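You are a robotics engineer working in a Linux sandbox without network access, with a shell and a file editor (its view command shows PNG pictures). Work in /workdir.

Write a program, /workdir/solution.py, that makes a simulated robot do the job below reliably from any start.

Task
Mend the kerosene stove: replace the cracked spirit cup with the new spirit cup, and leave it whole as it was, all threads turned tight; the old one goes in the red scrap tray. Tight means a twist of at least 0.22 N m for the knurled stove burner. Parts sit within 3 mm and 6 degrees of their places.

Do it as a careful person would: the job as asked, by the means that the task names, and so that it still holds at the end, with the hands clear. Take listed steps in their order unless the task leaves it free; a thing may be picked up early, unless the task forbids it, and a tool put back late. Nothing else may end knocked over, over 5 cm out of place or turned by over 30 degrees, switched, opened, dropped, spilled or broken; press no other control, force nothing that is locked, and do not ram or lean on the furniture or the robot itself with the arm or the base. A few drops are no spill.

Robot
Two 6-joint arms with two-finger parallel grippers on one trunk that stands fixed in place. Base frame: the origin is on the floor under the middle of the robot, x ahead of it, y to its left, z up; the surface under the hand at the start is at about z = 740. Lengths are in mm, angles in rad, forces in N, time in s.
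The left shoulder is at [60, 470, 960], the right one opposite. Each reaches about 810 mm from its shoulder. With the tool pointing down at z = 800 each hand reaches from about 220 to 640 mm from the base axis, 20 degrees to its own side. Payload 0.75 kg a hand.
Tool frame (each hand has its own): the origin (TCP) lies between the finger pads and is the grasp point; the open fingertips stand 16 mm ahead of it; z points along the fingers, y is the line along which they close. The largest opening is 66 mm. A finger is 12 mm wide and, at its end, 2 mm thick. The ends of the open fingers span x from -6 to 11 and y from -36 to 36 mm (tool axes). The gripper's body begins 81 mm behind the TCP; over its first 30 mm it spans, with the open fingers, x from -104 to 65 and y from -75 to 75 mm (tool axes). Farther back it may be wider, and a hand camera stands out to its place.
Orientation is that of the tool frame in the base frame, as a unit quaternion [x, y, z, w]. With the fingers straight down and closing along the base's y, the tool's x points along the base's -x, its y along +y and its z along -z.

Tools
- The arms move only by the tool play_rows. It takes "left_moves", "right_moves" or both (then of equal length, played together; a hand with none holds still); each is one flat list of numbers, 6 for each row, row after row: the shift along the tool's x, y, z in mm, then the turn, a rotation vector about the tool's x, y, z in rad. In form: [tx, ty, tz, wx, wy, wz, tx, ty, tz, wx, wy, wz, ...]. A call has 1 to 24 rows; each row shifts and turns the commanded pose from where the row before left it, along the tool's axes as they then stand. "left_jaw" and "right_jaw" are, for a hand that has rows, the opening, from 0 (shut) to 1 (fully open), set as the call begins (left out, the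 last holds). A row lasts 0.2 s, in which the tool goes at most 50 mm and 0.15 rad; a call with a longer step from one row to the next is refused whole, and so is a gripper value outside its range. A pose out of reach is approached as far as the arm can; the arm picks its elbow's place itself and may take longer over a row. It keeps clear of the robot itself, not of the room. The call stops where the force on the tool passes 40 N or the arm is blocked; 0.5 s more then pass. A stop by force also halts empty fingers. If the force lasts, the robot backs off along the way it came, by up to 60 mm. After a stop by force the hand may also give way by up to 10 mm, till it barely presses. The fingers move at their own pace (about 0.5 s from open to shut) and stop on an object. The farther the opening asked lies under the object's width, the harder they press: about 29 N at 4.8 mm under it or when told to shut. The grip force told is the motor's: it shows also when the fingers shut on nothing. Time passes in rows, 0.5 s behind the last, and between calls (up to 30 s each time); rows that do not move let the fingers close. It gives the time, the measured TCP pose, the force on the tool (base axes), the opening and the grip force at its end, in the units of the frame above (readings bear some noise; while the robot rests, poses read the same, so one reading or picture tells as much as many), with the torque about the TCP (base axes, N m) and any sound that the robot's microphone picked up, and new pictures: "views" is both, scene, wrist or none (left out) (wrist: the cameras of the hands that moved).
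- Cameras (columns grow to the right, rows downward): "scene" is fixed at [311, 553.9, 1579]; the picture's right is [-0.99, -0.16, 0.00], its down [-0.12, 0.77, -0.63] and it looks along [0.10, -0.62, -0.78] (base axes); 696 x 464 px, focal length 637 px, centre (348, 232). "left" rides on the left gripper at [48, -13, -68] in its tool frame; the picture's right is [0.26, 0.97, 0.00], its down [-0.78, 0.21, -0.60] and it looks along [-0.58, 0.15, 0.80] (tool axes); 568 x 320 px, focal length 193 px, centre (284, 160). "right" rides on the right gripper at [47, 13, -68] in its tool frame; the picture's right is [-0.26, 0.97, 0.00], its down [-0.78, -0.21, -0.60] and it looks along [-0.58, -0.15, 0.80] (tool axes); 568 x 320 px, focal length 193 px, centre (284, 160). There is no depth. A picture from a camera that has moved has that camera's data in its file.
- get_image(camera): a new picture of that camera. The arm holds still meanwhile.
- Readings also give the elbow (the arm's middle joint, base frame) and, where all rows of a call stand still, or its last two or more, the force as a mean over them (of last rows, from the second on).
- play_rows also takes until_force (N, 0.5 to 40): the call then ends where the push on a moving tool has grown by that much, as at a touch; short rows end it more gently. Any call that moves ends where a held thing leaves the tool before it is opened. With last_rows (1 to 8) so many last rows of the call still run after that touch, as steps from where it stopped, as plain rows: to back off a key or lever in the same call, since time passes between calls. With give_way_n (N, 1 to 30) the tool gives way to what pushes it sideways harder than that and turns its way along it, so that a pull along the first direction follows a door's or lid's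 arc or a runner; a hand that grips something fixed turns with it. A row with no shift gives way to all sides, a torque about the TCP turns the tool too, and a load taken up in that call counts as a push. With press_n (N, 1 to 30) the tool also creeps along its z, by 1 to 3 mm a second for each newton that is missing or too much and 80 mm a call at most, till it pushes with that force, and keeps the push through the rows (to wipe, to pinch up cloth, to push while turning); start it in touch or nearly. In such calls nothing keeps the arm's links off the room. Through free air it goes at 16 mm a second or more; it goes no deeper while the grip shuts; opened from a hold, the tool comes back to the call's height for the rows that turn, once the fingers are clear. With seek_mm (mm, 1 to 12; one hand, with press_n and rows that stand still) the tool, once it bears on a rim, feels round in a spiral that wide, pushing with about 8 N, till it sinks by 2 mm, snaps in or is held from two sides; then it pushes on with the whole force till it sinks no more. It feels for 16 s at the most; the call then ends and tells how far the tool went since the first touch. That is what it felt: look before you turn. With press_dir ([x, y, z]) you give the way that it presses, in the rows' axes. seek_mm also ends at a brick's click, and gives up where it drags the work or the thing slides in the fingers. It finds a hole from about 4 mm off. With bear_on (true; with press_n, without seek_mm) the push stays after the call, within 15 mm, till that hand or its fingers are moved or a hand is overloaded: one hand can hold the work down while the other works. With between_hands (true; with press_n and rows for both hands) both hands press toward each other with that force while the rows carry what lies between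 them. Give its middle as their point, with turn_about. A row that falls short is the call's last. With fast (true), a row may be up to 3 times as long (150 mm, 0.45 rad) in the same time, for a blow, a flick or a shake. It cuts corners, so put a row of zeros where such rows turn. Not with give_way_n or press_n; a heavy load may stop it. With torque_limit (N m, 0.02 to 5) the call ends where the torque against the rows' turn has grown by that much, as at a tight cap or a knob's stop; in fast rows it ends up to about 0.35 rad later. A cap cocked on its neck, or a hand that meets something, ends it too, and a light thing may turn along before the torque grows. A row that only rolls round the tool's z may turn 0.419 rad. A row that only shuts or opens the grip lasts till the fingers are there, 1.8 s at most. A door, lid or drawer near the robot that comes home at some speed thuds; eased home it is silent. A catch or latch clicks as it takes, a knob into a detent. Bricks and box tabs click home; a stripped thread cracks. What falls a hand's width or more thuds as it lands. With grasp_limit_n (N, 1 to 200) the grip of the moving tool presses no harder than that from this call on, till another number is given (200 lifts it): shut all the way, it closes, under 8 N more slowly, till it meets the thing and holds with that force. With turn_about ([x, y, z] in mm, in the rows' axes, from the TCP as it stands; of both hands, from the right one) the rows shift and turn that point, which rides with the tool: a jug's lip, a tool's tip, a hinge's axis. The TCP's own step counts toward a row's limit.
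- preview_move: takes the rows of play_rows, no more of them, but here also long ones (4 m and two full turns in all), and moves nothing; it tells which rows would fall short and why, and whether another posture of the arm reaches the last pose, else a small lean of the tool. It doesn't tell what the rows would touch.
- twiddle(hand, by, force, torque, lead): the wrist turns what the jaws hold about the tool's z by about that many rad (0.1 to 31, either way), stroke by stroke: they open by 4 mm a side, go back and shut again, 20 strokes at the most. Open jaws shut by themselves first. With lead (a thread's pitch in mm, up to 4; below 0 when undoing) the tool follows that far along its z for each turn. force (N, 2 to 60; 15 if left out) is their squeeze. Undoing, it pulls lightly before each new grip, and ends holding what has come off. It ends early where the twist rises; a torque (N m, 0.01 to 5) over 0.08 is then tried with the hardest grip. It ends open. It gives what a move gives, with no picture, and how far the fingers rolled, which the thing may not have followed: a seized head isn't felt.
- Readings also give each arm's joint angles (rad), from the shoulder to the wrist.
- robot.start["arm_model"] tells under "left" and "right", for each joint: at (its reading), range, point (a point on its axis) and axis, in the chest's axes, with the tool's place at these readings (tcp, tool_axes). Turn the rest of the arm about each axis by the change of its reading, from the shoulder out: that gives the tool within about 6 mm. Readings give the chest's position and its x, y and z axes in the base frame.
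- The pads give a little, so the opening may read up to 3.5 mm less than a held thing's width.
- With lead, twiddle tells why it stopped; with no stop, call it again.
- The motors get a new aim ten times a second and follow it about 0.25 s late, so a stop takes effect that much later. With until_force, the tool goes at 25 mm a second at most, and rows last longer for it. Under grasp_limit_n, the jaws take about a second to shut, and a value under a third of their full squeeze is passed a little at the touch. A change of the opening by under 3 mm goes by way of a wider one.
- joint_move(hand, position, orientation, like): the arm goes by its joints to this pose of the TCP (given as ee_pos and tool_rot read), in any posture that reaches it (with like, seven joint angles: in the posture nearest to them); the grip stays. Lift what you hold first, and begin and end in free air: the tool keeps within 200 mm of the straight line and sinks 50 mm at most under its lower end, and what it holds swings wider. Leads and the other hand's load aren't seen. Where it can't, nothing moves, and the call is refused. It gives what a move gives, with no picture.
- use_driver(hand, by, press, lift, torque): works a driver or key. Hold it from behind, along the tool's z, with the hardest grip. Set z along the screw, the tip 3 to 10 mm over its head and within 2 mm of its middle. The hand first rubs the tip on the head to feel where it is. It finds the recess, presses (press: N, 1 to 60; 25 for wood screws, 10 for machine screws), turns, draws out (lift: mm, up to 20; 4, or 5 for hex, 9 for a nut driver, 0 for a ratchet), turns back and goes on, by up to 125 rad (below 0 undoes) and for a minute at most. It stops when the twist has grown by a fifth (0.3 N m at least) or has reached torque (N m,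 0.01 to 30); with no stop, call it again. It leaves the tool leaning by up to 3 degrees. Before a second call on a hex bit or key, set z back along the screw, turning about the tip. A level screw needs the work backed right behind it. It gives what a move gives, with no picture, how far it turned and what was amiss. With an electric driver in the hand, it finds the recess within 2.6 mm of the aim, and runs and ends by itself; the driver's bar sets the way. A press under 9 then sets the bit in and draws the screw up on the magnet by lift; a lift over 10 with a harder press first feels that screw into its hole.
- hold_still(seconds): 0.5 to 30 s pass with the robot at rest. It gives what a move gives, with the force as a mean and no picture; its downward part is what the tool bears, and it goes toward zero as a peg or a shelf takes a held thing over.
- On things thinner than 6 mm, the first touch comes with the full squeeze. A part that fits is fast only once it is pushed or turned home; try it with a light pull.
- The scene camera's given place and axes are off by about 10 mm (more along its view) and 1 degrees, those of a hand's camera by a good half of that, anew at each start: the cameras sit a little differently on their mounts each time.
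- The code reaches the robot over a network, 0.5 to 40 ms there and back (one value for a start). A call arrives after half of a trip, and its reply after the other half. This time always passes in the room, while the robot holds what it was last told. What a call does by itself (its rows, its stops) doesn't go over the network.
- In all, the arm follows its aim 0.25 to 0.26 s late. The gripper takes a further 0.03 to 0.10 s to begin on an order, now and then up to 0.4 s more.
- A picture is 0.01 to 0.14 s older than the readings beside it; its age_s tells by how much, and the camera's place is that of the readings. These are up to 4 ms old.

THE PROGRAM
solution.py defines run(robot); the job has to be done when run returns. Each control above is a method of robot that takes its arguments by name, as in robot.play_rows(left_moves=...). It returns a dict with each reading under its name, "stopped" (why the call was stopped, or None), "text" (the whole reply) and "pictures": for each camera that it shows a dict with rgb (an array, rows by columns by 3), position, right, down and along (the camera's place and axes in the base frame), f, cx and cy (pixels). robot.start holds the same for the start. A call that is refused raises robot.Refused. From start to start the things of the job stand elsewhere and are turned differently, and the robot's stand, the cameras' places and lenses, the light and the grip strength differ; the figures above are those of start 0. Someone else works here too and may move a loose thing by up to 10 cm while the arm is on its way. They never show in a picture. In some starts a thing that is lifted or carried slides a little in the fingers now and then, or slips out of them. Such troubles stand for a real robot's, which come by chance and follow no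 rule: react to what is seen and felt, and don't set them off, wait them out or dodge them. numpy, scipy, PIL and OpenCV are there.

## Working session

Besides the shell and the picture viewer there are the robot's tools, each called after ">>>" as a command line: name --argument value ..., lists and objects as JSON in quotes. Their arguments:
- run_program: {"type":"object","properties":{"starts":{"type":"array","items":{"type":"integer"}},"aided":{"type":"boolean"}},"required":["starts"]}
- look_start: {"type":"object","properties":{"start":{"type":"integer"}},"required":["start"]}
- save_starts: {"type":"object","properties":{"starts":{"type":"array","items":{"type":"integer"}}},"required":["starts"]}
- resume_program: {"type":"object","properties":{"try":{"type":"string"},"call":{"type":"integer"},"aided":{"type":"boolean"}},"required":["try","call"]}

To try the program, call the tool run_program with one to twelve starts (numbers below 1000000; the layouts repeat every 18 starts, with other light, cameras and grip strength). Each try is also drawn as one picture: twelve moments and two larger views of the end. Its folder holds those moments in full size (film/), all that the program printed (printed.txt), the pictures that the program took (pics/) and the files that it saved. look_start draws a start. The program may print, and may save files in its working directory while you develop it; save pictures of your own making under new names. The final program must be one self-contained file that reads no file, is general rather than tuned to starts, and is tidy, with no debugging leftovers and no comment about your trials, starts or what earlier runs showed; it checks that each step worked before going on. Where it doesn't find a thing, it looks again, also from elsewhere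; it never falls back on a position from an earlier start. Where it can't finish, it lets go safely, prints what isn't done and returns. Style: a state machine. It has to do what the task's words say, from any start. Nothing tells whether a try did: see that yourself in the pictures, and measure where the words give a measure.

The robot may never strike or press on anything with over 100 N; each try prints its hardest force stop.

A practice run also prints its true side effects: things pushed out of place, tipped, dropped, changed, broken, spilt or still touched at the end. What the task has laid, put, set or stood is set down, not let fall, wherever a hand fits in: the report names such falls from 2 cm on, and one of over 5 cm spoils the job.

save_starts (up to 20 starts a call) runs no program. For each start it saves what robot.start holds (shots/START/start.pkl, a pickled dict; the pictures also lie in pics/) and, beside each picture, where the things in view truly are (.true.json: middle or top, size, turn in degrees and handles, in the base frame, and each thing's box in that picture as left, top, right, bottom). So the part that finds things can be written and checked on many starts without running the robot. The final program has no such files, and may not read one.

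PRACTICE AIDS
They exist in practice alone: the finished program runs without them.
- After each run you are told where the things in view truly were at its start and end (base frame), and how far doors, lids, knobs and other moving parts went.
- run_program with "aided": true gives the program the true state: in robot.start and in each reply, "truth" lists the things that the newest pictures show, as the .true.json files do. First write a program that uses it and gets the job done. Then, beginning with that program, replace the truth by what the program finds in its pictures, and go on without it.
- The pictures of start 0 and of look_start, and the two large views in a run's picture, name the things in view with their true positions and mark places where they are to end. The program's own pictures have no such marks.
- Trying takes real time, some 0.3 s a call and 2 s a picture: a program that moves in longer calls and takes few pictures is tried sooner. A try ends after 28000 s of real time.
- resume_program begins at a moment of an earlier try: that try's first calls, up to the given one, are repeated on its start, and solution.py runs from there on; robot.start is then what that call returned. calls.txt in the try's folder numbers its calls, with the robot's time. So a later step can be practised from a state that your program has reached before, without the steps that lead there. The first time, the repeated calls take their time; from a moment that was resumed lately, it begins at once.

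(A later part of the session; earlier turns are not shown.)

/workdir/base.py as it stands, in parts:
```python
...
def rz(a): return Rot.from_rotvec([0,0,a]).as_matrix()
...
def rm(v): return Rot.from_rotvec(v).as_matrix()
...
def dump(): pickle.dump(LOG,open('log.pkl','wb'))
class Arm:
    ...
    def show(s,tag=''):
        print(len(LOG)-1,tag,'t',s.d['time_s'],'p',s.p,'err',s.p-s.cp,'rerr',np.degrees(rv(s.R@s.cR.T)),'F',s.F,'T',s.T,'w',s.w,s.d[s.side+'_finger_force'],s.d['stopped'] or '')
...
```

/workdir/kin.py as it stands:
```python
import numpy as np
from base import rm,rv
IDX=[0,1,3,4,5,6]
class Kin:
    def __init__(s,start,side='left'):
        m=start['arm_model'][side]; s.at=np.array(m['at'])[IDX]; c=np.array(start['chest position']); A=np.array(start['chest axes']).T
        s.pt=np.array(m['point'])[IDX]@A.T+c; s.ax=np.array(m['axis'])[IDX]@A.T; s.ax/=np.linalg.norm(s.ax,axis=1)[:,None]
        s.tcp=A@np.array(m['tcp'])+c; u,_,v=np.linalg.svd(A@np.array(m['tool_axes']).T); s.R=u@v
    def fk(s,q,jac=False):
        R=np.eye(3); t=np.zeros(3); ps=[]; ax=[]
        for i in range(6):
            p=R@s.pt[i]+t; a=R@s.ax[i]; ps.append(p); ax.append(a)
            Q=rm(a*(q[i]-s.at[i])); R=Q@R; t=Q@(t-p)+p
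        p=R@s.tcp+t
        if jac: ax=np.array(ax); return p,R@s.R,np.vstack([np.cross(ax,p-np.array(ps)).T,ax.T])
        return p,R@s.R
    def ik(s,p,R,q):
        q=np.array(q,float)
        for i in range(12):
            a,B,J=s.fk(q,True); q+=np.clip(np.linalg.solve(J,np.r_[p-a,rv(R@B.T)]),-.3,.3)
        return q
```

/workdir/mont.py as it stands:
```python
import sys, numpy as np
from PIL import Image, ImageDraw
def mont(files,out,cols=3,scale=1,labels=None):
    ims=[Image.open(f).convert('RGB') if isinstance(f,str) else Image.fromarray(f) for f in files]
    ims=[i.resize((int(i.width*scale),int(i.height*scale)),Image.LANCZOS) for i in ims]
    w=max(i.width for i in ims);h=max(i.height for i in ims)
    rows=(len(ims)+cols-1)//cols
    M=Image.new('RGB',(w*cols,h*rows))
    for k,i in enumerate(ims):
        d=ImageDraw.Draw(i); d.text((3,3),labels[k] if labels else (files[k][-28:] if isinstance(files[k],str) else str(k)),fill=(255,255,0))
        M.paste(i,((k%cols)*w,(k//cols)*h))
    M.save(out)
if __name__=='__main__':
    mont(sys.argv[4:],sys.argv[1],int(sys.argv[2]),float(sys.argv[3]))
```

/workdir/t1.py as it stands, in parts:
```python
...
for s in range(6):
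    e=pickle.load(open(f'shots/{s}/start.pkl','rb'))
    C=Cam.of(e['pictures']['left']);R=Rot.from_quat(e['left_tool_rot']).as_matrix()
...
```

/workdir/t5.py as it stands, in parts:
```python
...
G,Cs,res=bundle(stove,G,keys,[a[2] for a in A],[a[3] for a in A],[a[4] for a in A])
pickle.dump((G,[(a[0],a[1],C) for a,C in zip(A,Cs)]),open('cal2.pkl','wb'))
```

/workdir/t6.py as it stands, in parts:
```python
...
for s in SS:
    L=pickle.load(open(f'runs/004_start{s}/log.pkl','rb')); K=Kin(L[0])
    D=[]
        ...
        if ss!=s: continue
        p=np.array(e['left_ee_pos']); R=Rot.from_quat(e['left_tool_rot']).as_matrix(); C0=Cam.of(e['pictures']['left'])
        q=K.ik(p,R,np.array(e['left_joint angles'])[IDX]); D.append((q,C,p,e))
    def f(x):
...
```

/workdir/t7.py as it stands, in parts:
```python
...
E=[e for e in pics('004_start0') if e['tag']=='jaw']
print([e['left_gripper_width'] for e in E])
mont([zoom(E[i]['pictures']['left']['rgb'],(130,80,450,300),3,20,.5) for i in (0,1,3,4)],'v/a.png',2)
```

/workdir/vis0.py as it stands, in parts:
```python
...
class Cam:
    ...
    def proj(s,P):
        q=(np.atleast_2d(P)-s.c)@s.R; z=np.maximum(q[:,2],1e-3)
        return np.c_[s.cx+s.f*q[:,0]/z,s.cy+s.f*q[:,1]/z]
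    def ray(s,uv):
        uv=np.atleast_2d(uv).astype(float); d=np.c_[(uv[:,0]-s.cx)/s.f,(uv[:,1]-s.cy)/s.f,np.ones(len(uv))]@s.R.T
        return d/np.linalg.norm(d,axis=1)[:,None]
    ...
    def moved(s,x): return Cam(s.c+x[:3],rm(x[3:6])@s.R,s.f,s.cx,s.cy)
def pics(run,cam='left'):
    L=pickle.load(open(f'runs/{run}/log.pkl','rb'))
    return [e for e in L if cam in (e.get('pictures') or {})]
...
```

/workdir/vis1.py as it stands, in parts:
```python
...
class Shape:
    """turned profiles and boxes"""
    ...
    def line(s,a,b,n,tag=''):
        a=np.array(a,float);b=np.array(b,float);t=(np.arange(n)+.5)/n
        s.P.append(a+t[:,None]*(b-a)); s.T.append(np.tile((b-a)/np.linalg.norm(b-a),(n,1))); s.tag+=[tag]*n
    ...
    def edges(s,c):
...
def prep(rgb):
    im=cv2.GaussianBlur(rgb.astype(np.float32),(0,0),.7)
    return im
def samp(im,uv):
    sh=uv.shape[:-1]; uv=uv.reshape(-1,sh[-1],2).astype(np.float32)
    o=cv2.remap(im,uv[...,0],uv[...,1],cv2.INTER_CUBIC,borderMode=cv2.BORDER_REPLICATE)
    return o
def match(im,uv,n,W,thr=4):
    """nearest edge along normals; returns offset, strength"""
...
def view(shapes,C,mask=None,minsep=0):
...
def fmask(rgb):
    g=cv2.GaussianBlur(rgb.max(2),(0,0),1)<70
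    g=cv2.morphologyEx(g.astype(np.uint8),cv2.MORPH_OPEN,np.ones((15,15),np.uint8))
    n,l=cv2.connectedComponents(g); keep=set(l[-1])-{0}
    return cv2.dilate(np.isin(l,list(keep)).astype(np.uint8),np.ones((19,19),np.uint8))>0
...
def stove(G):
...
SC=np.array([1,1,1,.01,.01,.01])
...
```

View /workdir/v/a.png

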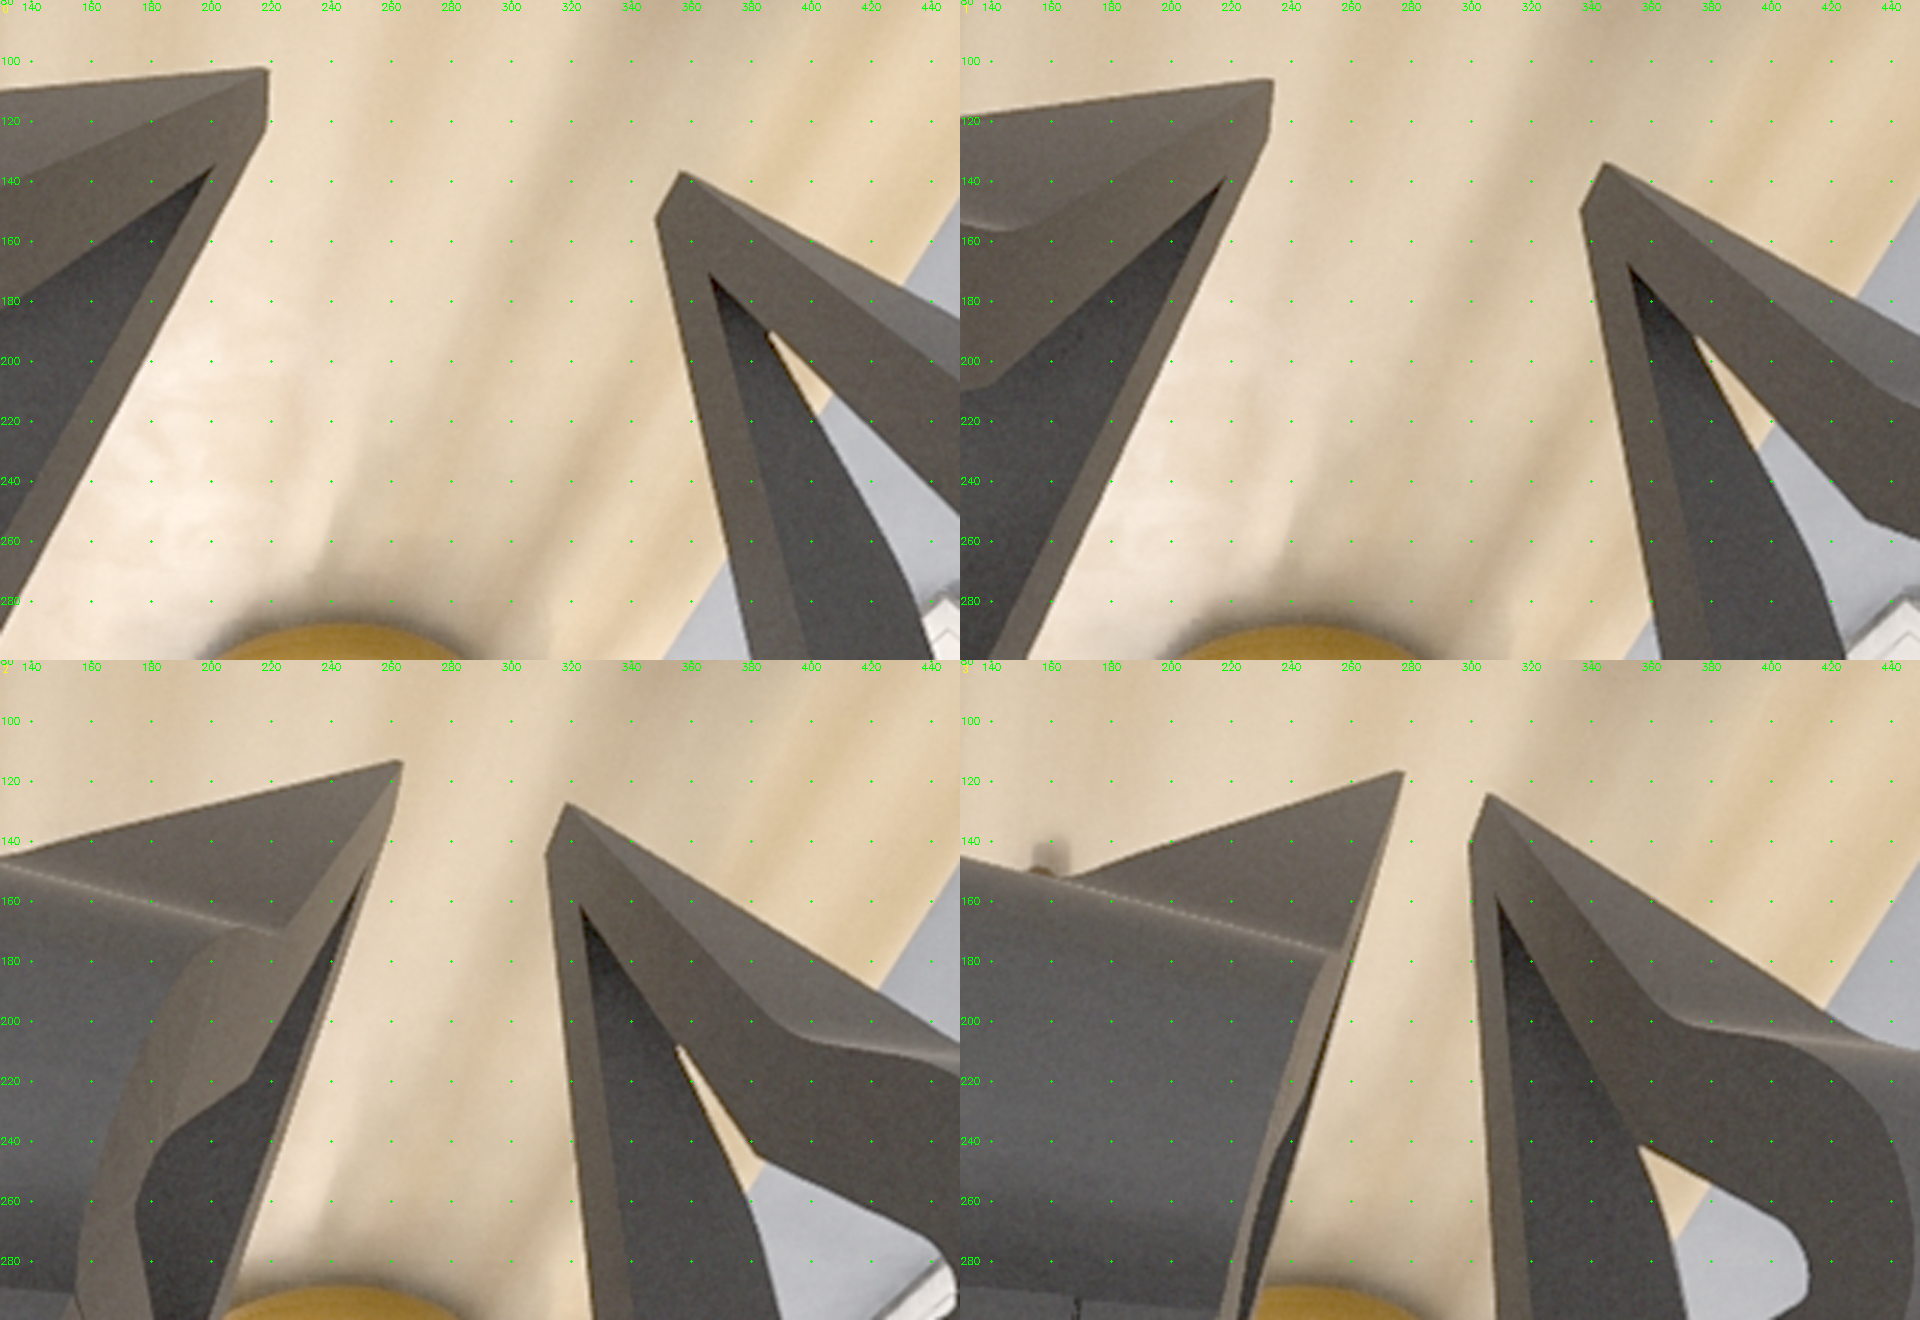

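```bash
cd /workdir; cat > t8.py <<'E'
from vis1 import *
from kin import *
G,A=pickle.load(open('cal2.pkl','rb'))
SS={0:[404,130,749],1:[454,230,749],2:[454,80,749]}
MR=rm(np.radians([-31.15,-24.0,72.4])); MC=np.array([47.7,-12.6,-67.5])
def fingers(G,w):
    s=Shape()
    for sg in (-1,1):
        m=np.array([1,sg,1]); h=np.array([0,w/2,0])
        a=np.array([G['xa'],G['ya'],16])+h; b=np.array([G['xb'],G['yb'],16])+h; a2=np.array([G['xa'],G['yo'],16])+h
        d1=np.array([G['dx1'],G['dy1'],-1]); d2=np.array([G['dx2'],G['dy2'],-1])
        s.line((a+.15*(b-a))*m,(a+.85*(b-a))*m,8,'tip'); s.line((a2+2*d1)*m,(a2+30*d1)*m,16,'out'); s.line((b+2*d2)*m,(b+45*d2)*m,24,'in')
    return [s]
X={0:dict(dq=[-1.18,-0.29,0.12,4.14,-2.34,0],mt=[-2.39,-0.43,1.93],mr=[0.11,-0.19,0.57],sh=[7.27,-4.16,-3.05]),
1:dict(dq=[0.13,-0.09,0.62,-0.75,-2.73,0],mt=[-7.91,1.24,7.22],mr=[0.42,-0.08,3.28],sh=[6.92,1.01,-3.46]),
2:dict(dq=[-0.52,0.1,0.05,0.89,0.06,0],mt=[-4.4,-1.38,7.41],mr=[0.17,0.49,-2.98],sh=[0.29,0.91,-1.21])}
X={s:np.r_[v['dq'],v['mt'],v['mr'],v['sh'],0,0,0,0,0,0,0] for s,v in X.items()}
for s in X:
    a=X[s][11]; X[s][11]=0; X[s][5]=-a; X[s][6:9]=rz(np.radians(-a))@(MC+X[s][6:9])-MC
def mcam(x): return Cam(MC+x[6:9],rm(np.radians(x[9:12]))@MR,193.3+x[15],283.5+x[16],159.5+x[17])
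C=mcam(X[0])
def tri(uvs,ys):
    d=C.ray(np.array(uvs)); M=0;b=0
    for di,y in zip(d,ys): Q=np.eye(3)-np.outer(di,di); M=M+Q; b=b+Q@(C.c-[0,y,0])
    return np.linalg.solve(M,b)
a=tri([(219,102.5),(264,113.5),(356,136.5),(318.5,127)],[-33,-13,33,13]); b=tri([(218.5,123),(260.5,132),(348,152),(311.5,145)],[-33,-13,33,13]); print(a,b)
def pl(p,q): d=C.ray(np.array([p,q])); return np.cross(d[0],d[1])
d1=np.cross(pl((217,102),(130,110)),pl((359,137),(449,186))); d2=np.cross(pl((218.5,123),(130,290)),pl((348,152),(380,299))); d1/=-d1[2]; d2/=-d2[2]; print(d2)
d1=np.cross(pl((217,102),(130,110)),pl((276,116.5),(170,152))); d1/=-d1[2]; print(d1)
G.update(xa=a[0],xb=b[0],ya=0,yb=0,yo=1.3,dx1=d1[0],dy1=abs(d1[1]),dx2=d2[0],dy2=0,bx=0,by=0)
X[0][8]+=16-(a[2]+b[2])/2; X[0][14]-=16-(a[2]+b[2])/2
Ks={s:Kin(pickle.load(open(f'shots/{s}/start.pkl','rb'))) for s in SS}
J={s:[e for e in pics(f'004_start{s}') if e['tag']=='jaw'][:4] for s in SS}
for s in (1,2):
    e=J[s][0]; im=prep(e['pictures']['left']['rgb']).sum(2); best=[]
    for dz in np.arange(-10,10,.5):
        x=X[s].copy(); x[8]+=dz; P,uv,n,tag,ok=view(fingers(G,65.9),mcam(x)); best.append((np.abs(samp(im,(uv+2*n)[None])-samp(im,(uv-2*n)[None])).mean(),dz))
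    dz=max(best)[1]; X[s][8]+=dz; X[s][14]-=dz; print(s,dz)
def wcam(s,x,q,lev):
    p,R=Ks[s].fk(q+np.radians(x[:6]+lev*np.r_[0,x[18],x[19],0,x[20],0])); m=mcam(x); return Cam(p+R@m.c-SS[s]-x[12:15],R@m.R,m.f,m.cx,m.cy)
O=[]
for s,e,C in A:
    q=Ks[s].ik(np.array(e['left_ee_pos']),Rot.from_quat(e['left_tool_rot']).as_matrix(),np.array(e['left_joint angles'])[IDX]); rgb=e['pictures']['left']['rgb']
    lev=-Ks[s].fk(q,True)[2][2]/500-[0,1,.55,0,0,0]
    O.append(dict(s=s,q=q,lev=lev,im=prep(rgb),m=fmask(rgb),C=C))
for s in J:
    for e in J[s]: O.append(dict(s=s,w=e['left_gripper_width'],im=prep(e['pictures']['left']['rgb']),m=None))
keys=[k for k in G if k not in('bz','le','kz1','cz0','bx','by')]; NK=len(keys); NX=21
def cam(o,x): return mcam(x) if 'w' in o else wcam(o['s'],x,o['q'],o['lev']).moved(o.get('d',np.zeros(6))*SC)
for W in (6,4,3,2,2,1.5,1.5):
    N=NK+3*NX; H=np.zeros((N,N)); bb=np.zeros(N); sh=stove(G); shd=[stove({**G,k:G[k]+.01}) for k in keys]; rs={}
    for o in O:
        x=X[o['s']]; C=cam(o,x); s0=fingers(G,o['w']) if 'w' in o else sh
        P,uv,n,tag,ok=view(s0,C,o['m'],2); i=np.where(ok)[0]; off,g=match(o['im'],uv[i],n[i],W); i=i[g>0]; off=off[g>0]; Jm=np.zeros((len(i),N))
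        for t,v in zip(tag[i],off): rs.setdefault(t,[]).append(v)
        for a,k in enumerate(keys):
            Pd=(fingers({**G,k:G[k]+.01},o['w']) if 'w' in o else shd[a])[0].edges(C.c)[0]; Jm[:,a]=((C.proj(Pd[i])-uv[i])*n[i]).sum(1)/.01
        for a in range(NX):
            xx=x.copy(); xx[a]+=.01; Jm[:,NK+NX*o['s']+a]=((cam(o,xx).proj(P[i])-uv[i])*n[i]).sum(1)/.01
        w=1/(1+(off/(W/3))**2); H+=Jm.T@(Jm*w[:,None]); bb+=Jm.T@(w*off)
    H+=np.eye(N)*.05; d=np.linalg.solve(H,bb)
    for a,k in enumerate(keys): G[k]+=d[a]
    for s in X: X[s][:NX]+=d[NK+NX*s:NK+NX*s+NX]
print(' '.join(f'{k}={G[k]:.3f}' for k in keys))
for s,x in X.items(): print(s,'dq',x[:6],'mt',x[6:9],'mr',x[9:12],'sh',x[12:15],'f,c',x[15:18],'sag',x[18:21])
print({str(t):(len(v),round(float(np.median(v)),2),round(float(np.median(np.abs(v))),2)) for t,v in rs.items() if len(v)>150})
pickle.dump((G,X),open('cal3.pkl','wb'))
E
time python3 t8.py
```

```text
[ 8.25 -0.08 16.96] [-1.63  0.24 16.95]
[-0.18 -0.03 -1.  ]
[ 0.19 -0.44 -1.  ]
1 -1.0
2 0.0
ro=68.425 ri=60.114 rz0=158.835 rz1=162.206 fz=175.438 fw=2.075 fl=65.207 hub=12.115 l0=72.265 l1=74.941 lw=2.938 lz=168.754 cr=27.665 cz=142.246 px=-115.280 py=199.522 pr=4.324 tr=63.163 tz=47.242 ll=72.273 llw=2.157 cupr=24.799 cup0=87.409 cup1=99.492 riser=7.765 kr=17.790 kz0=105.088 xa=8.377 xb=-1.379 ya=-0.001 yb=-0.137 yo=1.680 dx1=0.200 dy1=0.439 dx2=-0.357 dy2=0.099
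0 dq [-1.22 -0.31 -0.03  4.09 -2.18 -0.48] mt [-2.05 -0.93  0.6 ] mr [ 0.13 -0.19  0.14] sh [ 7.78 -3.64 -0.81] f,c [ 0.14 -0.14 -0.2 ] sag [ 0.1  -0.08 -0.31]
1 dq [ 0.18  0.05  0.2  -0.74 -2.5  -2.94] mt [-8.29 -0.95  6.81] mr [ 0.38 -0.04  0.29] sh [ 7.59  0.15 -1.87] f,c [-0.18  0.08 -0.43] sag [-0.36 -0.25  1.1 ]
2 dq [-0.37 -0.04  0.23  0.91 -0.01  2.86] mt [-3.35  0.58  7.38] mr [ 0.11  0.42 -0.29] sh [-1.06 -0.1  -0.98] f,c [0.2  0.13 0.19] sag [-0.02  0.31 -0.19]
{'board0': (328, -0.06, 0.19), 'board1': (1401, 0.02, 0.15), 'board2': (449, -0.04, 0.1), 'board3': (585, 0.1, 0.17), 'pegc1': (161, -0.0, 0.29), 'tankc1': (1245, 0.02, 0.22), 'colc5': (1473, 0.29, 0.44), 'ringc0': (844, 0.02, 0.17), 'ringc2': (2097, -0.02, 0.18), 'ringc3': (1220, -0.19, 0.27), 'fin001': (1764, 0.06, 0.22), 'fin010': (823, 0.21, 0.32), 'fin011': (1802, -0.08, 0.22), 'fin000': (741, -0.13, 0.26), 'rod200': (585, -0.06, 0.26), 'rod201': (655, 0.1, 0.3), 'rod211': (327, 0.11, 0.22), 'leg110': (159, -0.15, 0.24), 'leg111': (193, 0.08, 0.24), 'rod210': (226, 0.39, 0.49), 'hubc2': (390, 0.06, 0.4), 'tankc6': (185, 0.07, 0.4), 'tip': (157, -0.02, 0.1), 'out': (323, -0.02, 0.08), 'in': (574, 0.0, 0.09)}
real	0m16.876s
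user	0m31.555s
sys	0m0.599s
```

```bash
cd /workdir; mkdir -p src; cat > src/a_geometry.py <<'E'
import itertools

import cv2
import numpy as np
from scipy.spatial.transform import Rotation

DEG = np.pi / 180
BOARD_Z = 749.0
UP = np.array([0.0, 0.0, 1.0])
DOWNWARD = np.diag([-1.0, 1.0, -1.0])


# ---------------------------------------------------------------- poses

def turn(vector):
    return cv2.Rodrigues(np.array(vector, float))[0]


def turn_vector(matrix):
    return Rotation.from_matrix(matrix).as_rotvec()


def pose(position=(0, 0, 0), axes=np.eye(3)):
    matrix = np.eye(4)
    matrix[:3, :3], matrix[:3, 3] = axes, position
    return matrix


def level(x, y, z, yaw=0.0):
    return pose((x, y, z), turn(UP * yaw))


def inverse(frame):
    return pose(-frame[:3, 3] @ frame[:3, :3], frame[:3, :3].T)


def carry(frame, points):
    return np.asarray(points, float) @ frame[:3, :3].T + frame[:3, 3]


def nudged(frame, step):
    """The frame shifted by step[:3] and turned about its own origin by step[3:]."""
    return pose(frame[:3, 3] + step[:3], turn(step[3:]) @ frame[:3, :3])


def raised(frame, height):
    return pose(frame[:3, 3] + UP * height, frame[:3, :3])


def at_height(frame, z):
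    return raised(frame, z - frame[2, 3])


def gap(goal, frame):
    """The step that nudges frame onto goal."""
    return np.r_[goal[:3, 3] - frame[:3, 3], turn_vector(goal[:3, :3] @ frame[:3, :3].T)]


def yaw_of(frame):
    return np.arctan2(-frame[0, 1], frame[1, 1])


def lean_of(frame):
    return np.arccos(np.clip(frame[2, 2], -1, 1))


def wrapped(angle, period=2 * np.pi):
    return (angle + period / 2) % period - period / 2


def size(vector):
    return float(np.linalg.norm(vector))


def span(reach, step):
    count = int(round(reach / step))
    return np.arange(-count, count + 1) * float(step)


def lattice(xs, ys, zs=(0.0,)):
    return np.stack(np.meshgrid(xs, ys, zs, indexing="ij"), -1).reshape(-1, 3)


# ---------------------------------------------------------------- shapes

class Shape:
    """A rigid body of turned profiles and boxes, with the edges that a camera sees on it."""

    def __init__(self):
        self.cones, self.flanks, self.boxes = [], [], []
        self.points, self.tangents = np.zeros((0, 3)), np.zeros((0, 3))

    def _add(self, points, tangents):
        self.points = np.vstack([self.points, points])
        self.tangents = np.vstack([self.tangents, np.broadcast_to(tangents, points.shape)])
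        return self

    def line(self, start, end, count):
        way = np.subtract(end, start)
        return self._add(start + np.outer((np.arange(count) + 0.5) / count, way), way / size(way))

    def loop(self, corners, spacing):
        for start, end in zip(corners, np.roll(corners, -1, axis=0)):
            self.line(start, end, int(size(end - start) / spacing))
        return self

    def circle(self, radius, z, count):
        angle = (np.arange(count) + 0.5) * 2 * np.pi / count
        cos, sin = np.cos(angle), np.sin(angle)
        return self._add(np.c_[radius * cos, radius * sin, z + 0 * cos], np.c_[-sin, cos, 0 * cos])

    def turned(self, profile, rims=(), flanks=(), count=48):
        """A profile of (radius, z) pairs; rims and flanks name its corners and sides that show."""
        sides = [(*a, *b) for a, b in zip(profile, profile[1:])]
        self.cones += sides
        self.flanks += [sides[i] for i in flanks]
        for i in rims:
            self.circle(*profile[i], count)
        return self

    def box(self, low, high, yaw=0.0, counts=(0, 0, 0)):
        limits, axes = np.array([low, high], float), turn(UP * yaw)
        self.boxes.append((limits, axes))
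        for axis, i, j in itertools.product(np.flatnonzero(counts), (0, 1), (0, 1)):
            ends = limits.copy()
            ends[:, axis - 1], ends[:, axis - 2] = limits[i, axis - 1], limits[j, axis - 2]
            self.line(*(ends @ axes.T), counts[axis])
        return self

    def edges(self, eye):
        """Points and tangents of the fixed edges and of the outlines as seen from eye."""
        points, tangents = [self.points], [self.tangents]
        for r0, z0, r1, z1 in self.flanks:
            cos = (r0 + (eye[2] - z0) * (r1 - r0) / (z1 - z0)) / (size(eye[:2]) + 1e-6)
            for sign in (-1, 1) if abs(cos) < 0.9 else ():
                axes = turn(UP * (np.arctan2(eye[1], eye[0]) + sign * np.arccos(cos)))
                outline = Shape().line(axes @ (r0, 0, z0), axes @ (r1, 0, z1), max(2, int(abs(z1 - z0) / 2.5)))
                points.append(outline.points)
                tangents.append(outline.tangents)
        return np.vstack(points), np.vstack(tangents)

    def hides(self, eye, points):
        """Which of the points lie behind this body as seen from eye."""
        rays = points - eye + 1e-9
        far = np.linalg.norm(rays, axis=1)
        rays, far = rays / far[:, None], far - 0.7
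        hidden = np.zeros(len(points), bool)
        for r0, z0, r1, z1 in self.cones:
            if z0 == z1:
                t = (z0 - eye[2]) / rays[:, 2]
                radius = np.linalg.norm(eye[:2] + t[:, None] * rays[:, :2], axis=1)
                hidden |= (t > 0) & (t < far) & ((radius - r0) * (radius - r1) < 0)
                continue
            slope = (r1 - r0) / (z1 - z0)
            radius = r0 + slope * (eye[2] - z0)
            a = rays[:, 0] ** 2 + rays[:, 1] ** 2 - (slope * rays[:, 2]) ** 2
            b = rays[:, :2] @ eye[:2] - radius * slope * rays[:, 2]
            square = b * b - a * (eye[:2] @ eye[:2] - radius ** 2)
            for sign in (-1, 1):
                t = (sign * np.sqrt(np.maximum(square, 0)) - b) / (a + 1e-12)
                z = eye[2] + t * rays[:, 2]
                hidden |= (square > 1e-3) & (t > 0) & (t < far) & ((z - z0) * (z - z1) < 0)
        for limits, axes in self.boxes:
            t = (limits + [[0.03], [-0.03]] - eye @ axes)[:, None] / (rays @ axes)
            enter, leave = t.min(0).max(1), t.max(0).min(1)
            hidden |= (enter < leave) & (enter > 0) & (enter < far)
        return hidden


E
cat > src/b_models.py <<'E'
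BOARD_HALF = np.array([150.0, 380.0])
CORNERS = np.array([[-1, -1, 1], [1, -1, 1], [1, 1, 1], [-1, 1, 1]], float)
BOARD = Shape().loop(CORNERS * [*BOARD_HALF, 0], 14)


def tank_shape(legs):
    shape = Shape().turned([(63.2, 5), (63.2, 47.3), (50, 56), (30, 63), (8, 66), (8, 84), (0, 84)], rims=[1], count=60)
    for leg in range(legs):
        shape.box((69.4, -2.9, 150), (75, 2.9, 168.5), leg * 120 * DEG, (2, 2, 3))
        shape.box((70, -2.1, 45), (74.2, 2.1, 150), leg * 120 * DEG, (0, 0, 10))
    return shape


def grate_shape(fins):
    shape = Shape().turned([(60.1, 0.5), (68.4, 0.5), (68.4, 4), (60.1, 4), (60.1, 0.5)], rims=range(4), count=72)
    shape.turned([(0, 4), (12.1, 4), (12.1, 17.3), (0, 17.3)], rims=[2] if fins else [], count=18)
    for fin in range(fins):
        shape.box((12, -2.05, 4), (65.2, 2.05, 17.3), (30 + 60 * fin) * DEG, (8, 1, 2))
    return shape


def finger_points(width, side):
    """Tip corners of one finger, and the ways in which its edges run back from them (tool frame)."""
    points = np.array([[8.4, 0, 16], [-1.4, -0.1, 16], [8.4, 1.7, 16]]) + [0, width / 2, 0]
    return np.vstack([points, [[0.2, 0.44, -1], [-0.357, 0.1, -1]]]) * [1, side, 1]


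def finger_shape(width):
    shape = Shape()
    for side in (-1, 1):
        near, far, outer, outer_way, far_way = finger_points(width, side)
        for start, end, count in ((outer + 28 * outer_way, outer + 2 * outer_way, 14),
                                  (0.85 * near + 0.15 * far, 0.15 * near + 0.85 * far, 10),
                                  (far + 2 * far_way, far + 40 * far_way, 18)):
            shape.line(*(start, end)[::side], count)
    return shape


def finger_hulls(width):
    """Convex pieces that cover the fingers (tool frame)."""
    blade = [(8.4, 0, 16), (-1.4, 0, 16), (8.4, 1.7, 16), (18.5, 0, -34), (18.5, 24, -34), (-15, 0, -50), (-15, 24, -50)]
    root = [(x, y, z) for x, z in ((17, -28), (24, -37), (28, -45), (29, -55), (25, -70), (-20, -70), (-12, -28))
            for y in (0, 25)]
    return [(np.array(piece) + [0, width / 2, 0]) * [1, side, 1] for piece in (blade, root) for side in (-1, 1)]


TANK, BARE_TANK = tank_shape(3), tank_shape(0)
GRATE, RING = grate_shape(6), grate_shape(0)


E
cat > src/c_vision.py <<'E'
# ---------------------------------------------------------------- pictures

class Picture:
    """One picture of a hand camera. Bodies are (shape, pose in the camera's frame) pairs."""

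    def __init__(self, data):
        self.rgb = cv2.GaussianBlur(np.asarray(data["rgb"], np.float32), (0, 0), 0.7)
        self.rgb *= 190 / max(np.percentile(self.rgb[..., 0], 80), 20)
        self.focal, self.centre = data["f"], np.array([data["cx"], data["cy"]]) - 0.5
        self.clear = np.zeros(self.rgb.shape[:2], np.uint8)
        self.clear[4:-4, 4:-4] = 1
        self.camera = np.eye(4)
        self._slopes = {}

    def project(self, points):
        return self.centre + self.focal * points[..., :2] / np.maximum(points[..., 2:], 1.0)

    def cell(self, pixels):
        rows, columns = self.clear.shape
        return (np.clip(pixels[..., 1] + 0.5, 0, rows - 1).astype(int),
                np.clip(pixels[..., 0] + 0.5, 0, columns - 1).astype(int))

    def blank(self, points, margin):
        """Leaves the convex hull of these points out of all later searches."""
        hull = cv2.convexHull(self.project(points).round().astype(np.int32))
        cv2.fillConvexPoly(self.clear, hull, 0)
        cv2.polylines(self.clear, [hull], True, 0, 2 * margin)

    def outline(self, bodies, screens=(), cropped=True):
        """The bodies' visible edges: body number, own coordinates, pixel and normal of each point."""
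        found = []
        for number, (shape, frame) in enumerate(bodies):
            own, tangents = shape.edges(inverse(frame)[:3, 3])
            found.append((np.full(len(own), number), own, carry(frame, own), carry(frame, own + 0.1 * tangents)))
        owner, own, points, ahead = (np.concatenate(column) for column in zip(*found))
        pixels = self.project(points)
        along = self.project(ahead) - pixels
        length = np.linalg.norm(along, axis=1) + 1e-9
        keep = (points[:, 2] > 20) & (length * points[:, 2] > 0.02 * self.focal)
        if cropped:
            keep &= self.clear[self.cell(pixels)] > 0
        for shape, frame in [*bodies, *screens]:
            back = inverse(frame)
            keep[keep] = ~shape.hides(back[:3, 3], carry(back, points[keep]))
        return owner[keep], own[keep], pixels[keep], (along[:, ::-1] * [1, -1] / length[:, None])[keep]

    def strength(self, pixels, normals, blur, tint=None):
        """From 0 to 1, how clearly an edge runs through each pixel; with tint, one along which that colour rises."""
        if blur not in self._slopes:
            smooth = cv2.GaussianBlur(self.rgb, (0, 0), blur) * (np.hypot(blur, 1.2) / 8)
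            self._slopes[blur] = cv2.Sobel(smooth, -1, 1, 0), cv2.Sobel(smooth, -1, 0, 1)
        cell = self.cell(pixels)
        right, down = (slope[cell] for slope in self._slopes[blur])
        across = right * normals[..., :1] + down * normals[..., 1:]
        along = right * normals[..., 1:] - down * normals[..., :1]
        if tint is None:
            across, along = np.linalg.norm(across, axis=-1), np.linalg.norm(along, axis=-1)
        else:
            across, along = across @ tint, np.abs(along @ tint)
        excess = np.maximum(across - 2 * along, 0)
        return excess / (excess + 5) * self.clear[cell]

    def search(self, shape, frames, shifts, blur, tint=None, screens=(), least=0.6):
        """The best score and pose among the frames, each tried at all the shifts (both in the camera's parent frame)."""
        view, best = inverse(self.camera), (-1.0, frames[0])
        for frame in frames:
            _, own, _, normals = self.outline([(shape, view @ frame)], screens, cropped=False)
            points = carry(view @ frame, own).astype(np.float32)
            for chunk in np.array_split(shifts, 1 + len(shifts) * len(own) // 200000) if len(own) else ():
                pixels = self.project(points + (chunk @ view[:3, :3].T).astype(np.float32)[:, None])
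                shown = np.maximum(self.clear[self.cell(pixels)].sum(1), least * len(own))
                scores = self.strength(pixels, normals, blur, tint).sum(1) / shown
                if scores.max() > best[0]:
                    best = scores.max(), pose(chunk[scores.argmax()]) @ frame
        return best

    def match(self, pixels, normals, reach):
        """How far along each normal the nearest clear edge lies, and whether there is one."""
        offsets = span(reach + 1, 0.5)
        lines = pixels[:, None] + offsets[:, None] * normals[:, None]
        beside = (normals[:, ::-1] * [-1, 1])[:, None]
        left, middle, right = (cv2.remap(self.rgb, (lines + k * beside).astype(np.float32), None, cv2.INTER_CUBIC,
                                         borderMode=cv2.BORDER_REPLICATE) for k in (-1, 0, 1))
        profile = (left + middle + right) / 3
        across = np.linalg.norm(profile[:, 2:] - profile[:, :-2], axis=2)
        along = np.linalg.norm(right - left, axis=2)[:, 2:-2] / 2
        before, peak, after, offsets = across[:, :-2], across[:, 1:-1], across[:, 2:], offsets[2:-2]
        is_edge = (peak >= before) & (peak > after) & (peak > 4) & (along < 0.45 * peak)
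        merit = is_edge * np.minimum(peak, 40) * np.exp(-(offsets / (0.8 * reach)) ** 2)
        best = np.arange(len(pixels)), merit.argmax(1)
        shift = 0.25 * (before - after)[best] / ((before - 2 * peak + after)[best] - 1e-6)
        return offsets[best[1]] + np.clip(shift, -0.5, 0.5), merit[best] > 0

    def fit(self, scene, start, mean, information, reaches, screens=()):
        """Moves the parameters of scene(parameters) till its edges lie on the picture's, under a Gaussian prior.

        Gives the parameters, their information matrix, and per body the numbers of matched and of visible points.
        """
        values, posterior = np.array(start, float), information
        for reach in reaches:
            bodies = scene(values)
            owner, own, pixels, normals = self.outline(bodies, screens)
            if len(own) < 8:
                return values, information, np.zeros((len(bodies), 2))
            offsets, found = self.match(pixels, normals, reach)
            jacobian = np.zeros((len(own), len(values)))
            for i, step in enumerate(np.eye(len(values)) * 1e-4):
                frames = np.array([frame for _, frame in scene(values + step)])[owner]
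                moved = self.project(np.einsum("nij,nj->ni", frames[:, :3, :3], own) + frames[:, :3, 3])
                jacobian[:, i] = ((moved - pixels) * normals).sum(1) / 1e-4
            weights = found * solitude(pixels, normals) / (1 + (3 * offsets / reach) ** 2) / 0.7 ** 2
            posterior = information + jacobian.T @ (jacobian * weights[:, None])
            change = np.linalg.solve(posterior, jacobian.T @ (weights * offsets) + information @ (mean - values))
            values += change
        matched = found & (np.abs(offsets - jacobian @ change) < 1.0)
        return values, posterior, np.array([(matched[owner == i].sum(), (owner == i).sum()) for i in range(len(bodies))])


def solitude(pixels, normals):
    """A weight for each edge point: low where a second edge runs so close by that the two blur into one."""
    apart = pixels[None] - pixels[:, None]
    across = np.abs(apart[..., 0] * normals[:, :1] + apart[..., 1] * normals[:, 1:])
    along = np.abs(apart[..., 0] * normals[:, 1:] - apart[..., 1] * normals[:, :1])
    crowded = (across > 0.6) & (across < 2.2) & (along < 4) & (np.abs(normals @ normals.T) > 0.97)
    return np.where(crowded.any(1), 0.25, 1.0)


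E
cat > t9.py <<'E'
import pickle,json,time,sys
exec(''.join(open(f'src/{n}.py').read() for n in ('a_geometry','b_models','c_vision')))
from mont import mont
np.set_printoptions(precision=2,suppress=True,linewidth=200)
MOUNT={'left':pose([47.7,-12.6,-67.5],turn(np.array([-31.15,-24.0,72.4])*DEG))}
M=np.diag([1,-1,1,1.]); MOUNT['right']=M@MOUNT['left']@np.diag([-1,1,1,1.])
print(MOUNT)
out=[]
for s in range(18):
  for side in ('left','right'):
    d=pickle.load(open(f'shots/{s}/start.pkl','rb')); P=Picture(d['pictures'][side]); w=d[side+'_gripper_width']; t=time.time()
    P.camera=MOUNT[side]; F=finger_shape(w); tint=np.full(3,.577)
    sc,T=P.search(F,[np.eye(4)],lattice(span(18,1.5),span(12,1),span(18,1.5)),3,tint,least=1)
    sc,T=P.search(F,[T],lattice(span(3,.5),span(2,.5),span(3,.5)),1,tint,least=1)
    x,H,c=P.fit(lambda x:[(F,inverse(nudged(MOUNT[side],x)))],np.r_[-T[:3,3],0,0,0],np.zeros(6),np.diag(1/np.array([6,6,6,.008,.008,.008])**2),(4,3,2,2))
    print(s,side,round(sc,2),-T[:3,3],x[:3],x[3:]/DEG,c[0],round(time.time()-t,1))
    for h in finger_hulls(w): P.blank(carry(inverse(nudged(MOUNT[side],x)),h),3)
    im=d['pictures'][side]['rgb'].copy(); im[...,1][P.clear==0]+=60
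    if s in (1,3,6,11): out.append(im)
    if s in (0,1) and side=='left':
        L=pickle.load(open(f'runs/004_start{s}/log.pkl','rb'))
        for e in [e for e in L if e['tag']=='jaw'][2:4]:
            P=Picture(e['pictures'][side])
            for h in finger_hulls(e['left_gripper_width']): P.blank(carry(inverse(nudged(MOUNT[side],x)),h),3)
            im=e['pictures'][side]['rgb'].copy(); im[...,1][P.clear==0]+=60; out.append(im)
mont(out,'v/a.png',3,.8)
E
python3 t9.py
```

```text
{'left': array([[  0.26,  -0.78,  -0.58,  47.7 ],
       [  0.97,   0.21,   0.15, -12.6 ],
       [  0.  ,  -0.6 ,   0.8 , -67.5 ],
       [  0.  ,   0.  ,   0.  ,   1.  ]]), 'right': array([[ -0.26,  -0.78,  -0.58,  47.7 ],
       [  0.97,  -0.21,  -0.15,  12.6 ],
       [ -0.  ,  -0.6 ,   0.8 , -67.5 ],
       [  0.  ,   0.  ,   0.  ,   1.  ]])}
0 left 0.18 [-13.   -9.   18.5] [-13.18  -8.98  19.32] [ 0.03  0.14 -0.3 ] [18 84] 0.2
0 right 0.19 [19.5  4.  15.5] [13.93  5.06 16.16] [ 0.04  0.21 -0.17] [ 9 84] 0.2
1 left 0.19 [-20.   -8.5  12.5] [-19.46  -8.46  12.21] [-0.46 -0.24  0.42] [14 84] 0.1
1 right 0.27 [-18.  -7. -21.] [-17.67  -7.13 -22.13] [ 0.12 -0.24 -0.04] [28 84] 0.1
2 left 0.15 [-10.  -11.    4.5] [-10.11 -10.92   4.65] [ 0.31  0.07 -0.23] [15 84] 0.1
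2 right 0.16 [ 8.   8.  20.5] [ 7.72  8.44 20.37] [-0.49 -0.03  0.15] [28 84] 0.1
3 left 0.18 [ -6.5  -2.  -21. ] [-9.78 -3.17 -6.92] [ 0.01 -0.19 -0.34] [25 84] 0.1
3 right 0.16 [-11.    4.   -7.5] [-10.33   3.78  -8.79] [ 0.15 -0.09 -0.16] [19 84] 0.1
4 left 0.21 [ 14.5 -12.5  21. ] [ 14.4  -12.17  23.44] [-0.66  0.11  0.64] [27 83] 0.1
4 right 0.22 [ -6.5 -10.  -18.5] [ -6.69  -9.84 -19.48] [ 0.25 -0.22  0.11] [21 84] 0.1
5 left 0.18 [17.  -4.5  8.5] [17.59 -4.91  7.3 ] [-0.01  0.1  -0.14] [31 84] 0.1
5 right 0.19 [-14.5   1.5  -9. ] [-14.93   0.67 -10.33] [-0.4   0.29  0.33] [19 84] 0.1
6 left 0.17 [-5.5 -5.5 -5.5] [-5.16 -5.72 -5.9 ] [-0.18 -0.12  0.12] [14 84] 0.1
6 right 0.14 [-14.  -9.  14.] [-13.73 -10.19  12.48] [-0.    0.1  -0.04] [17 84] 0.1
7 left 0.18 [15.5 -9.5 16.5] [16.45 -9.31 13.93] [0.03 0.08 0.16] [28 84] 0.1
7 right 0.17 [-10.  -11.5  17.5] [ -8.45 -12.7   13.98] [ 0.18 -0.15 -0.02] [23 84] 0.1
8 left 0.21 [ 7.5 -8.5 18. ] [ 9.81 -8.14 11.7 ] [-0.18  0.04  0.11] [25 84] 0.1
8 right 0.14 [-10.5   1.  -21. ] [-10.32   0.91 -21.01] [ 0.03 -0.23 -0.09] [22 84] 0.1
9 left 0.14 [-12. -11.  17.] [-12.08 -10.65  17.35] [-0.14  0.07  0.33] [12 84] 0.1
9 right 0.26 [ -6.5  13.  -21. ] [ -6.05  12.62 -21.58] [-0.51 -0.06  0.2 ] [21 84] 0.1
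10 left 0.17 [ 9.5 -3.5 15.5] [10.67 -3.4  13.83] [-0.17  0.1   0.32] [18 84] 0.1
10 right 0.2 [ 1.5 11.  20. ] [ 0.52 10.55 21.24] [-0.55  0.22  0.13] [21 84] 0.1
11 left 0.17 [ -8.5 -12.  -16. ] [ -9.04 -12.21 -13.27] [ 0.12 -0.06 -0.39] [15 84] 0.1
11 right 0.19 [-15.5   1.5 -16.5] [-15.55   1.46 -16.97] [ 0.01 -0.18 -0.01] [15 84] 0.1
12 left 0.2 [10.   1.  19.5] [ 9.29  1.23 21.32] [-0.28  0.04  0.34] [18 84] 0.1
12 right 0.22 [  5.5  -0.5 -20. ] [  7.12  -1.2  -23.25] [ 0.4  -0.08 -0.37] [36 84] 0.2
13 left 0.22 [17.5 -7.  19.5] [18.98 -6.54 16.58] [ 0.25 -0.07 -0.04] [35 84] 0.2
13 right 0.25 [-20.    2.5 -17.5] [-18.12   3.29 -17.02] [ 0.74 -0.17 -0.94] [29 84] 0.1
14 left 0.18 [ -2.5  -8.5 -17.5] [-5.27 -8.5  -8.14] [0.17 0.09 0.13] [13 84] 0.2
14 right 0.17 [-10.5  -4.   -9. ] [-10.35  -3.89  -8.7 ] [-0.05 -0.24  0.17] [30 84] 0.1
15 left 0.18 [ -5.  -11.5  -8.5] [ -5.46 -11.68  -7.13] [ 0.19 -0.17 -0.15] [20 84] 0.1
15 right 0.2 [-11.    9.   -6.5] [-11.04   8.66  -8.33] [ 0.07  0.08 -0.3 ] [20 84] 0.1
16 left 0.15 [-16.5  -7.    9.5] [-16.02  -7.42   5.83] [-0.1   0.21  0.44] [23 84] 0.1
16 right 0.15 [-12.    3.5 -21. ] [-11.39   3.28 -22.42] [ 0.11 -0.09  0.01] [14 84] 0.2
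17 left 0.18 [ -7.5   3.5 -17.5] [ -7.55   2.89 -19.1 ] [ 0.07 -0.14 -0.37] [19 84] 0.1
17 right 0.15 [18. 14. -1.] [17.5  14.57  0.28] [-0.25  0.13  0.09] [16 84] 0.1
```

View /workdir/v/a.png

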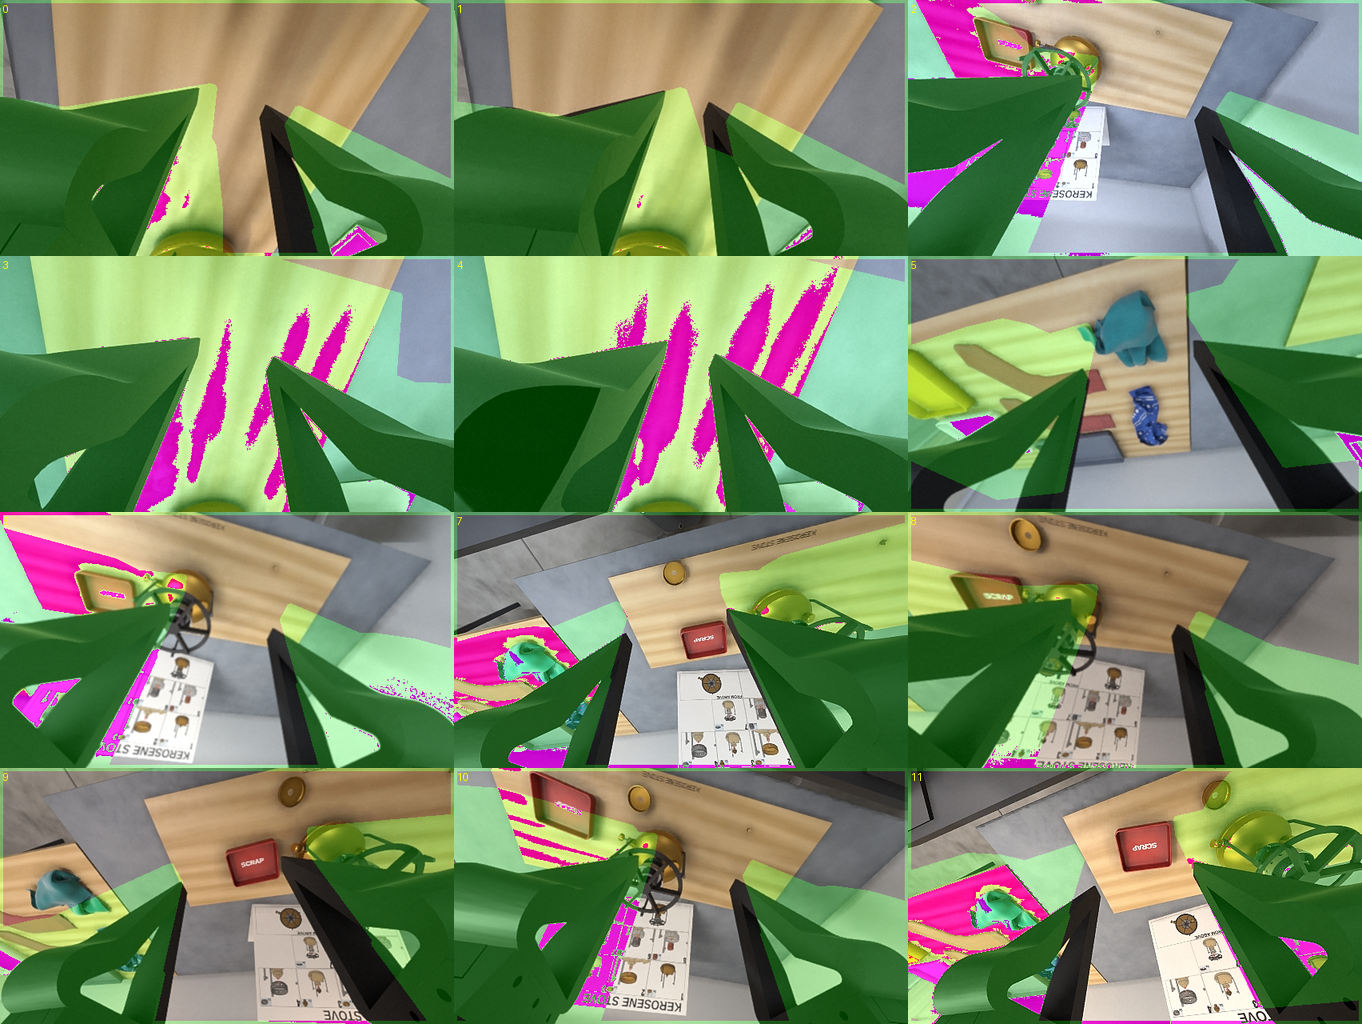

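```bash
cd /workdir; sed -i 's/tint=np.full(3,.577)/tint=np.full(3,-.577)/; s/im\[...,1\]\[P.clear==0\]+=60/im[...,2][P.clear==0]=140/g' t9.py; python3 t9.py | tail -36 | awk 'NR%2==1 || NR<12'
```

```text
0 left 0.76 [-2.5 -1.   0.5] [-2.11 -1.01  0.6 ] [ 0.06 -0.22  0.08] [75 84] 0.2
0 right 0.91 [-7. -5.  8.] [-7.01 -4.23  8.69] [ 0.26 -0.41  0.39] [83 84] 0.2
1 left 0.78 [-9.  -1.5  9. ] [-8.16 -1.27  6.99] [ 0.18 -0.31  0.19] [71 84] 0.1
1 right 0.92 [-0.5 -2.5  2. ] [ 0.08 -2.    2.34] [ 0.04 -0.46  0.31] [84 84] 0.1
2 left 0.77 [-3.   1.   8.5] [-3.19  0.5   7.62] [ 0.11  0.29 -0.3 ] [75 84] 0.1
2 right 0.88 [-2.5  5.  -1. ] [-2.52  4.93 -1.58] [-0.56  0.06  0.43] [83 84] 0.1
3 left 0.84 [ 5.  3. -1.] [ 5.02  2.9  -2.86] [ 0.21  0.28 -0.03] [75 84] 0.1
3 right 0.93 [ 7.   4.5 -1.5] [ 7.34  4.63 -1.89] [-0.05 -0.13  0.11] [82 84] 0.1
4 left 0.71 [-2.   3.  -0.5] [-2.15  2.87 -2.63] [-0.23  0.4   0.17] [68 84] 0.1
4 right 0.85 [-7.   3.   3.5] [-7.12  2.7   3.93] [ 0.18 -0.14 -0.43] [81 84] 0.1
5 left 0.82 [-0.  5. -4.] [ 0.09  4.38 -4.23] [-0.38 -0.16 -0.06] [79 84] 0.1
6 left 0.76 [ 3.   6.  -0.5] [ 2.78  5.74 -1.95] [-0.3   0.24  0.03] [77 84] 0.1
7 left 0.84 [-5.   3.5  7.5] [-4.88  3.95  5.39] [0.28 0.46 0.08] [74 84] 0.1
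8 left 0.74 [-9.   4.5  5.5] [-8.75  3.1   4.76] [-0.55 -0.05 -0.41] [71 84] 0.1
9 left 0.85 [-6.  -0.5  3. ] [-5.6  -0.9   3.02] [-0.28 -0.26  0.39] [80 84] 0.1
10 left 0.81 [-5.5  2.   7.5] [-5.66  1.98  6.  ] [-0.11  0.35  0.1 ] [78 84] 0.1
11 left 0.8 [ 3.  -4.5 -6.5] [ 4.26 -4.58 -8.93] [-0.05 -0.32  0.25] [75 84] 0.1
12 left 0.83 [-1.  3. -3.] [-0.79  2.49 -4.14] [-0.13  0.02 -0.03] [77 84] 0.1
13 left 0.91 [ 6.  -2.  -7.5] [ 7.03 -2.59 -7.76] [ 0.04 -0.58 -0.27] [79 84] 0.1
14 left 0.89 [2.  2.5 8.5] [2.35 2.45 7.51] [ 0.13 -0.2   0.07] [79 84] 0.1
15 left 0.86 [-3.  5.  1.] [-2.52  4.66 -0.27] [ 0.1  -0.13 -0.13] [79 84] 0.1
16 left 0.77 [-5.  -0.   0.5] [-4.47 -0.01 -1.03] [ 0.11 -0.27 -0.16] [76 84] 0.1
17 left 0.79 [ 5.5 -3.5 -6. ] [ 5.94 -3.35 -6.02] [-0.29 -0.02  0.62] [73 84] 0.1
```

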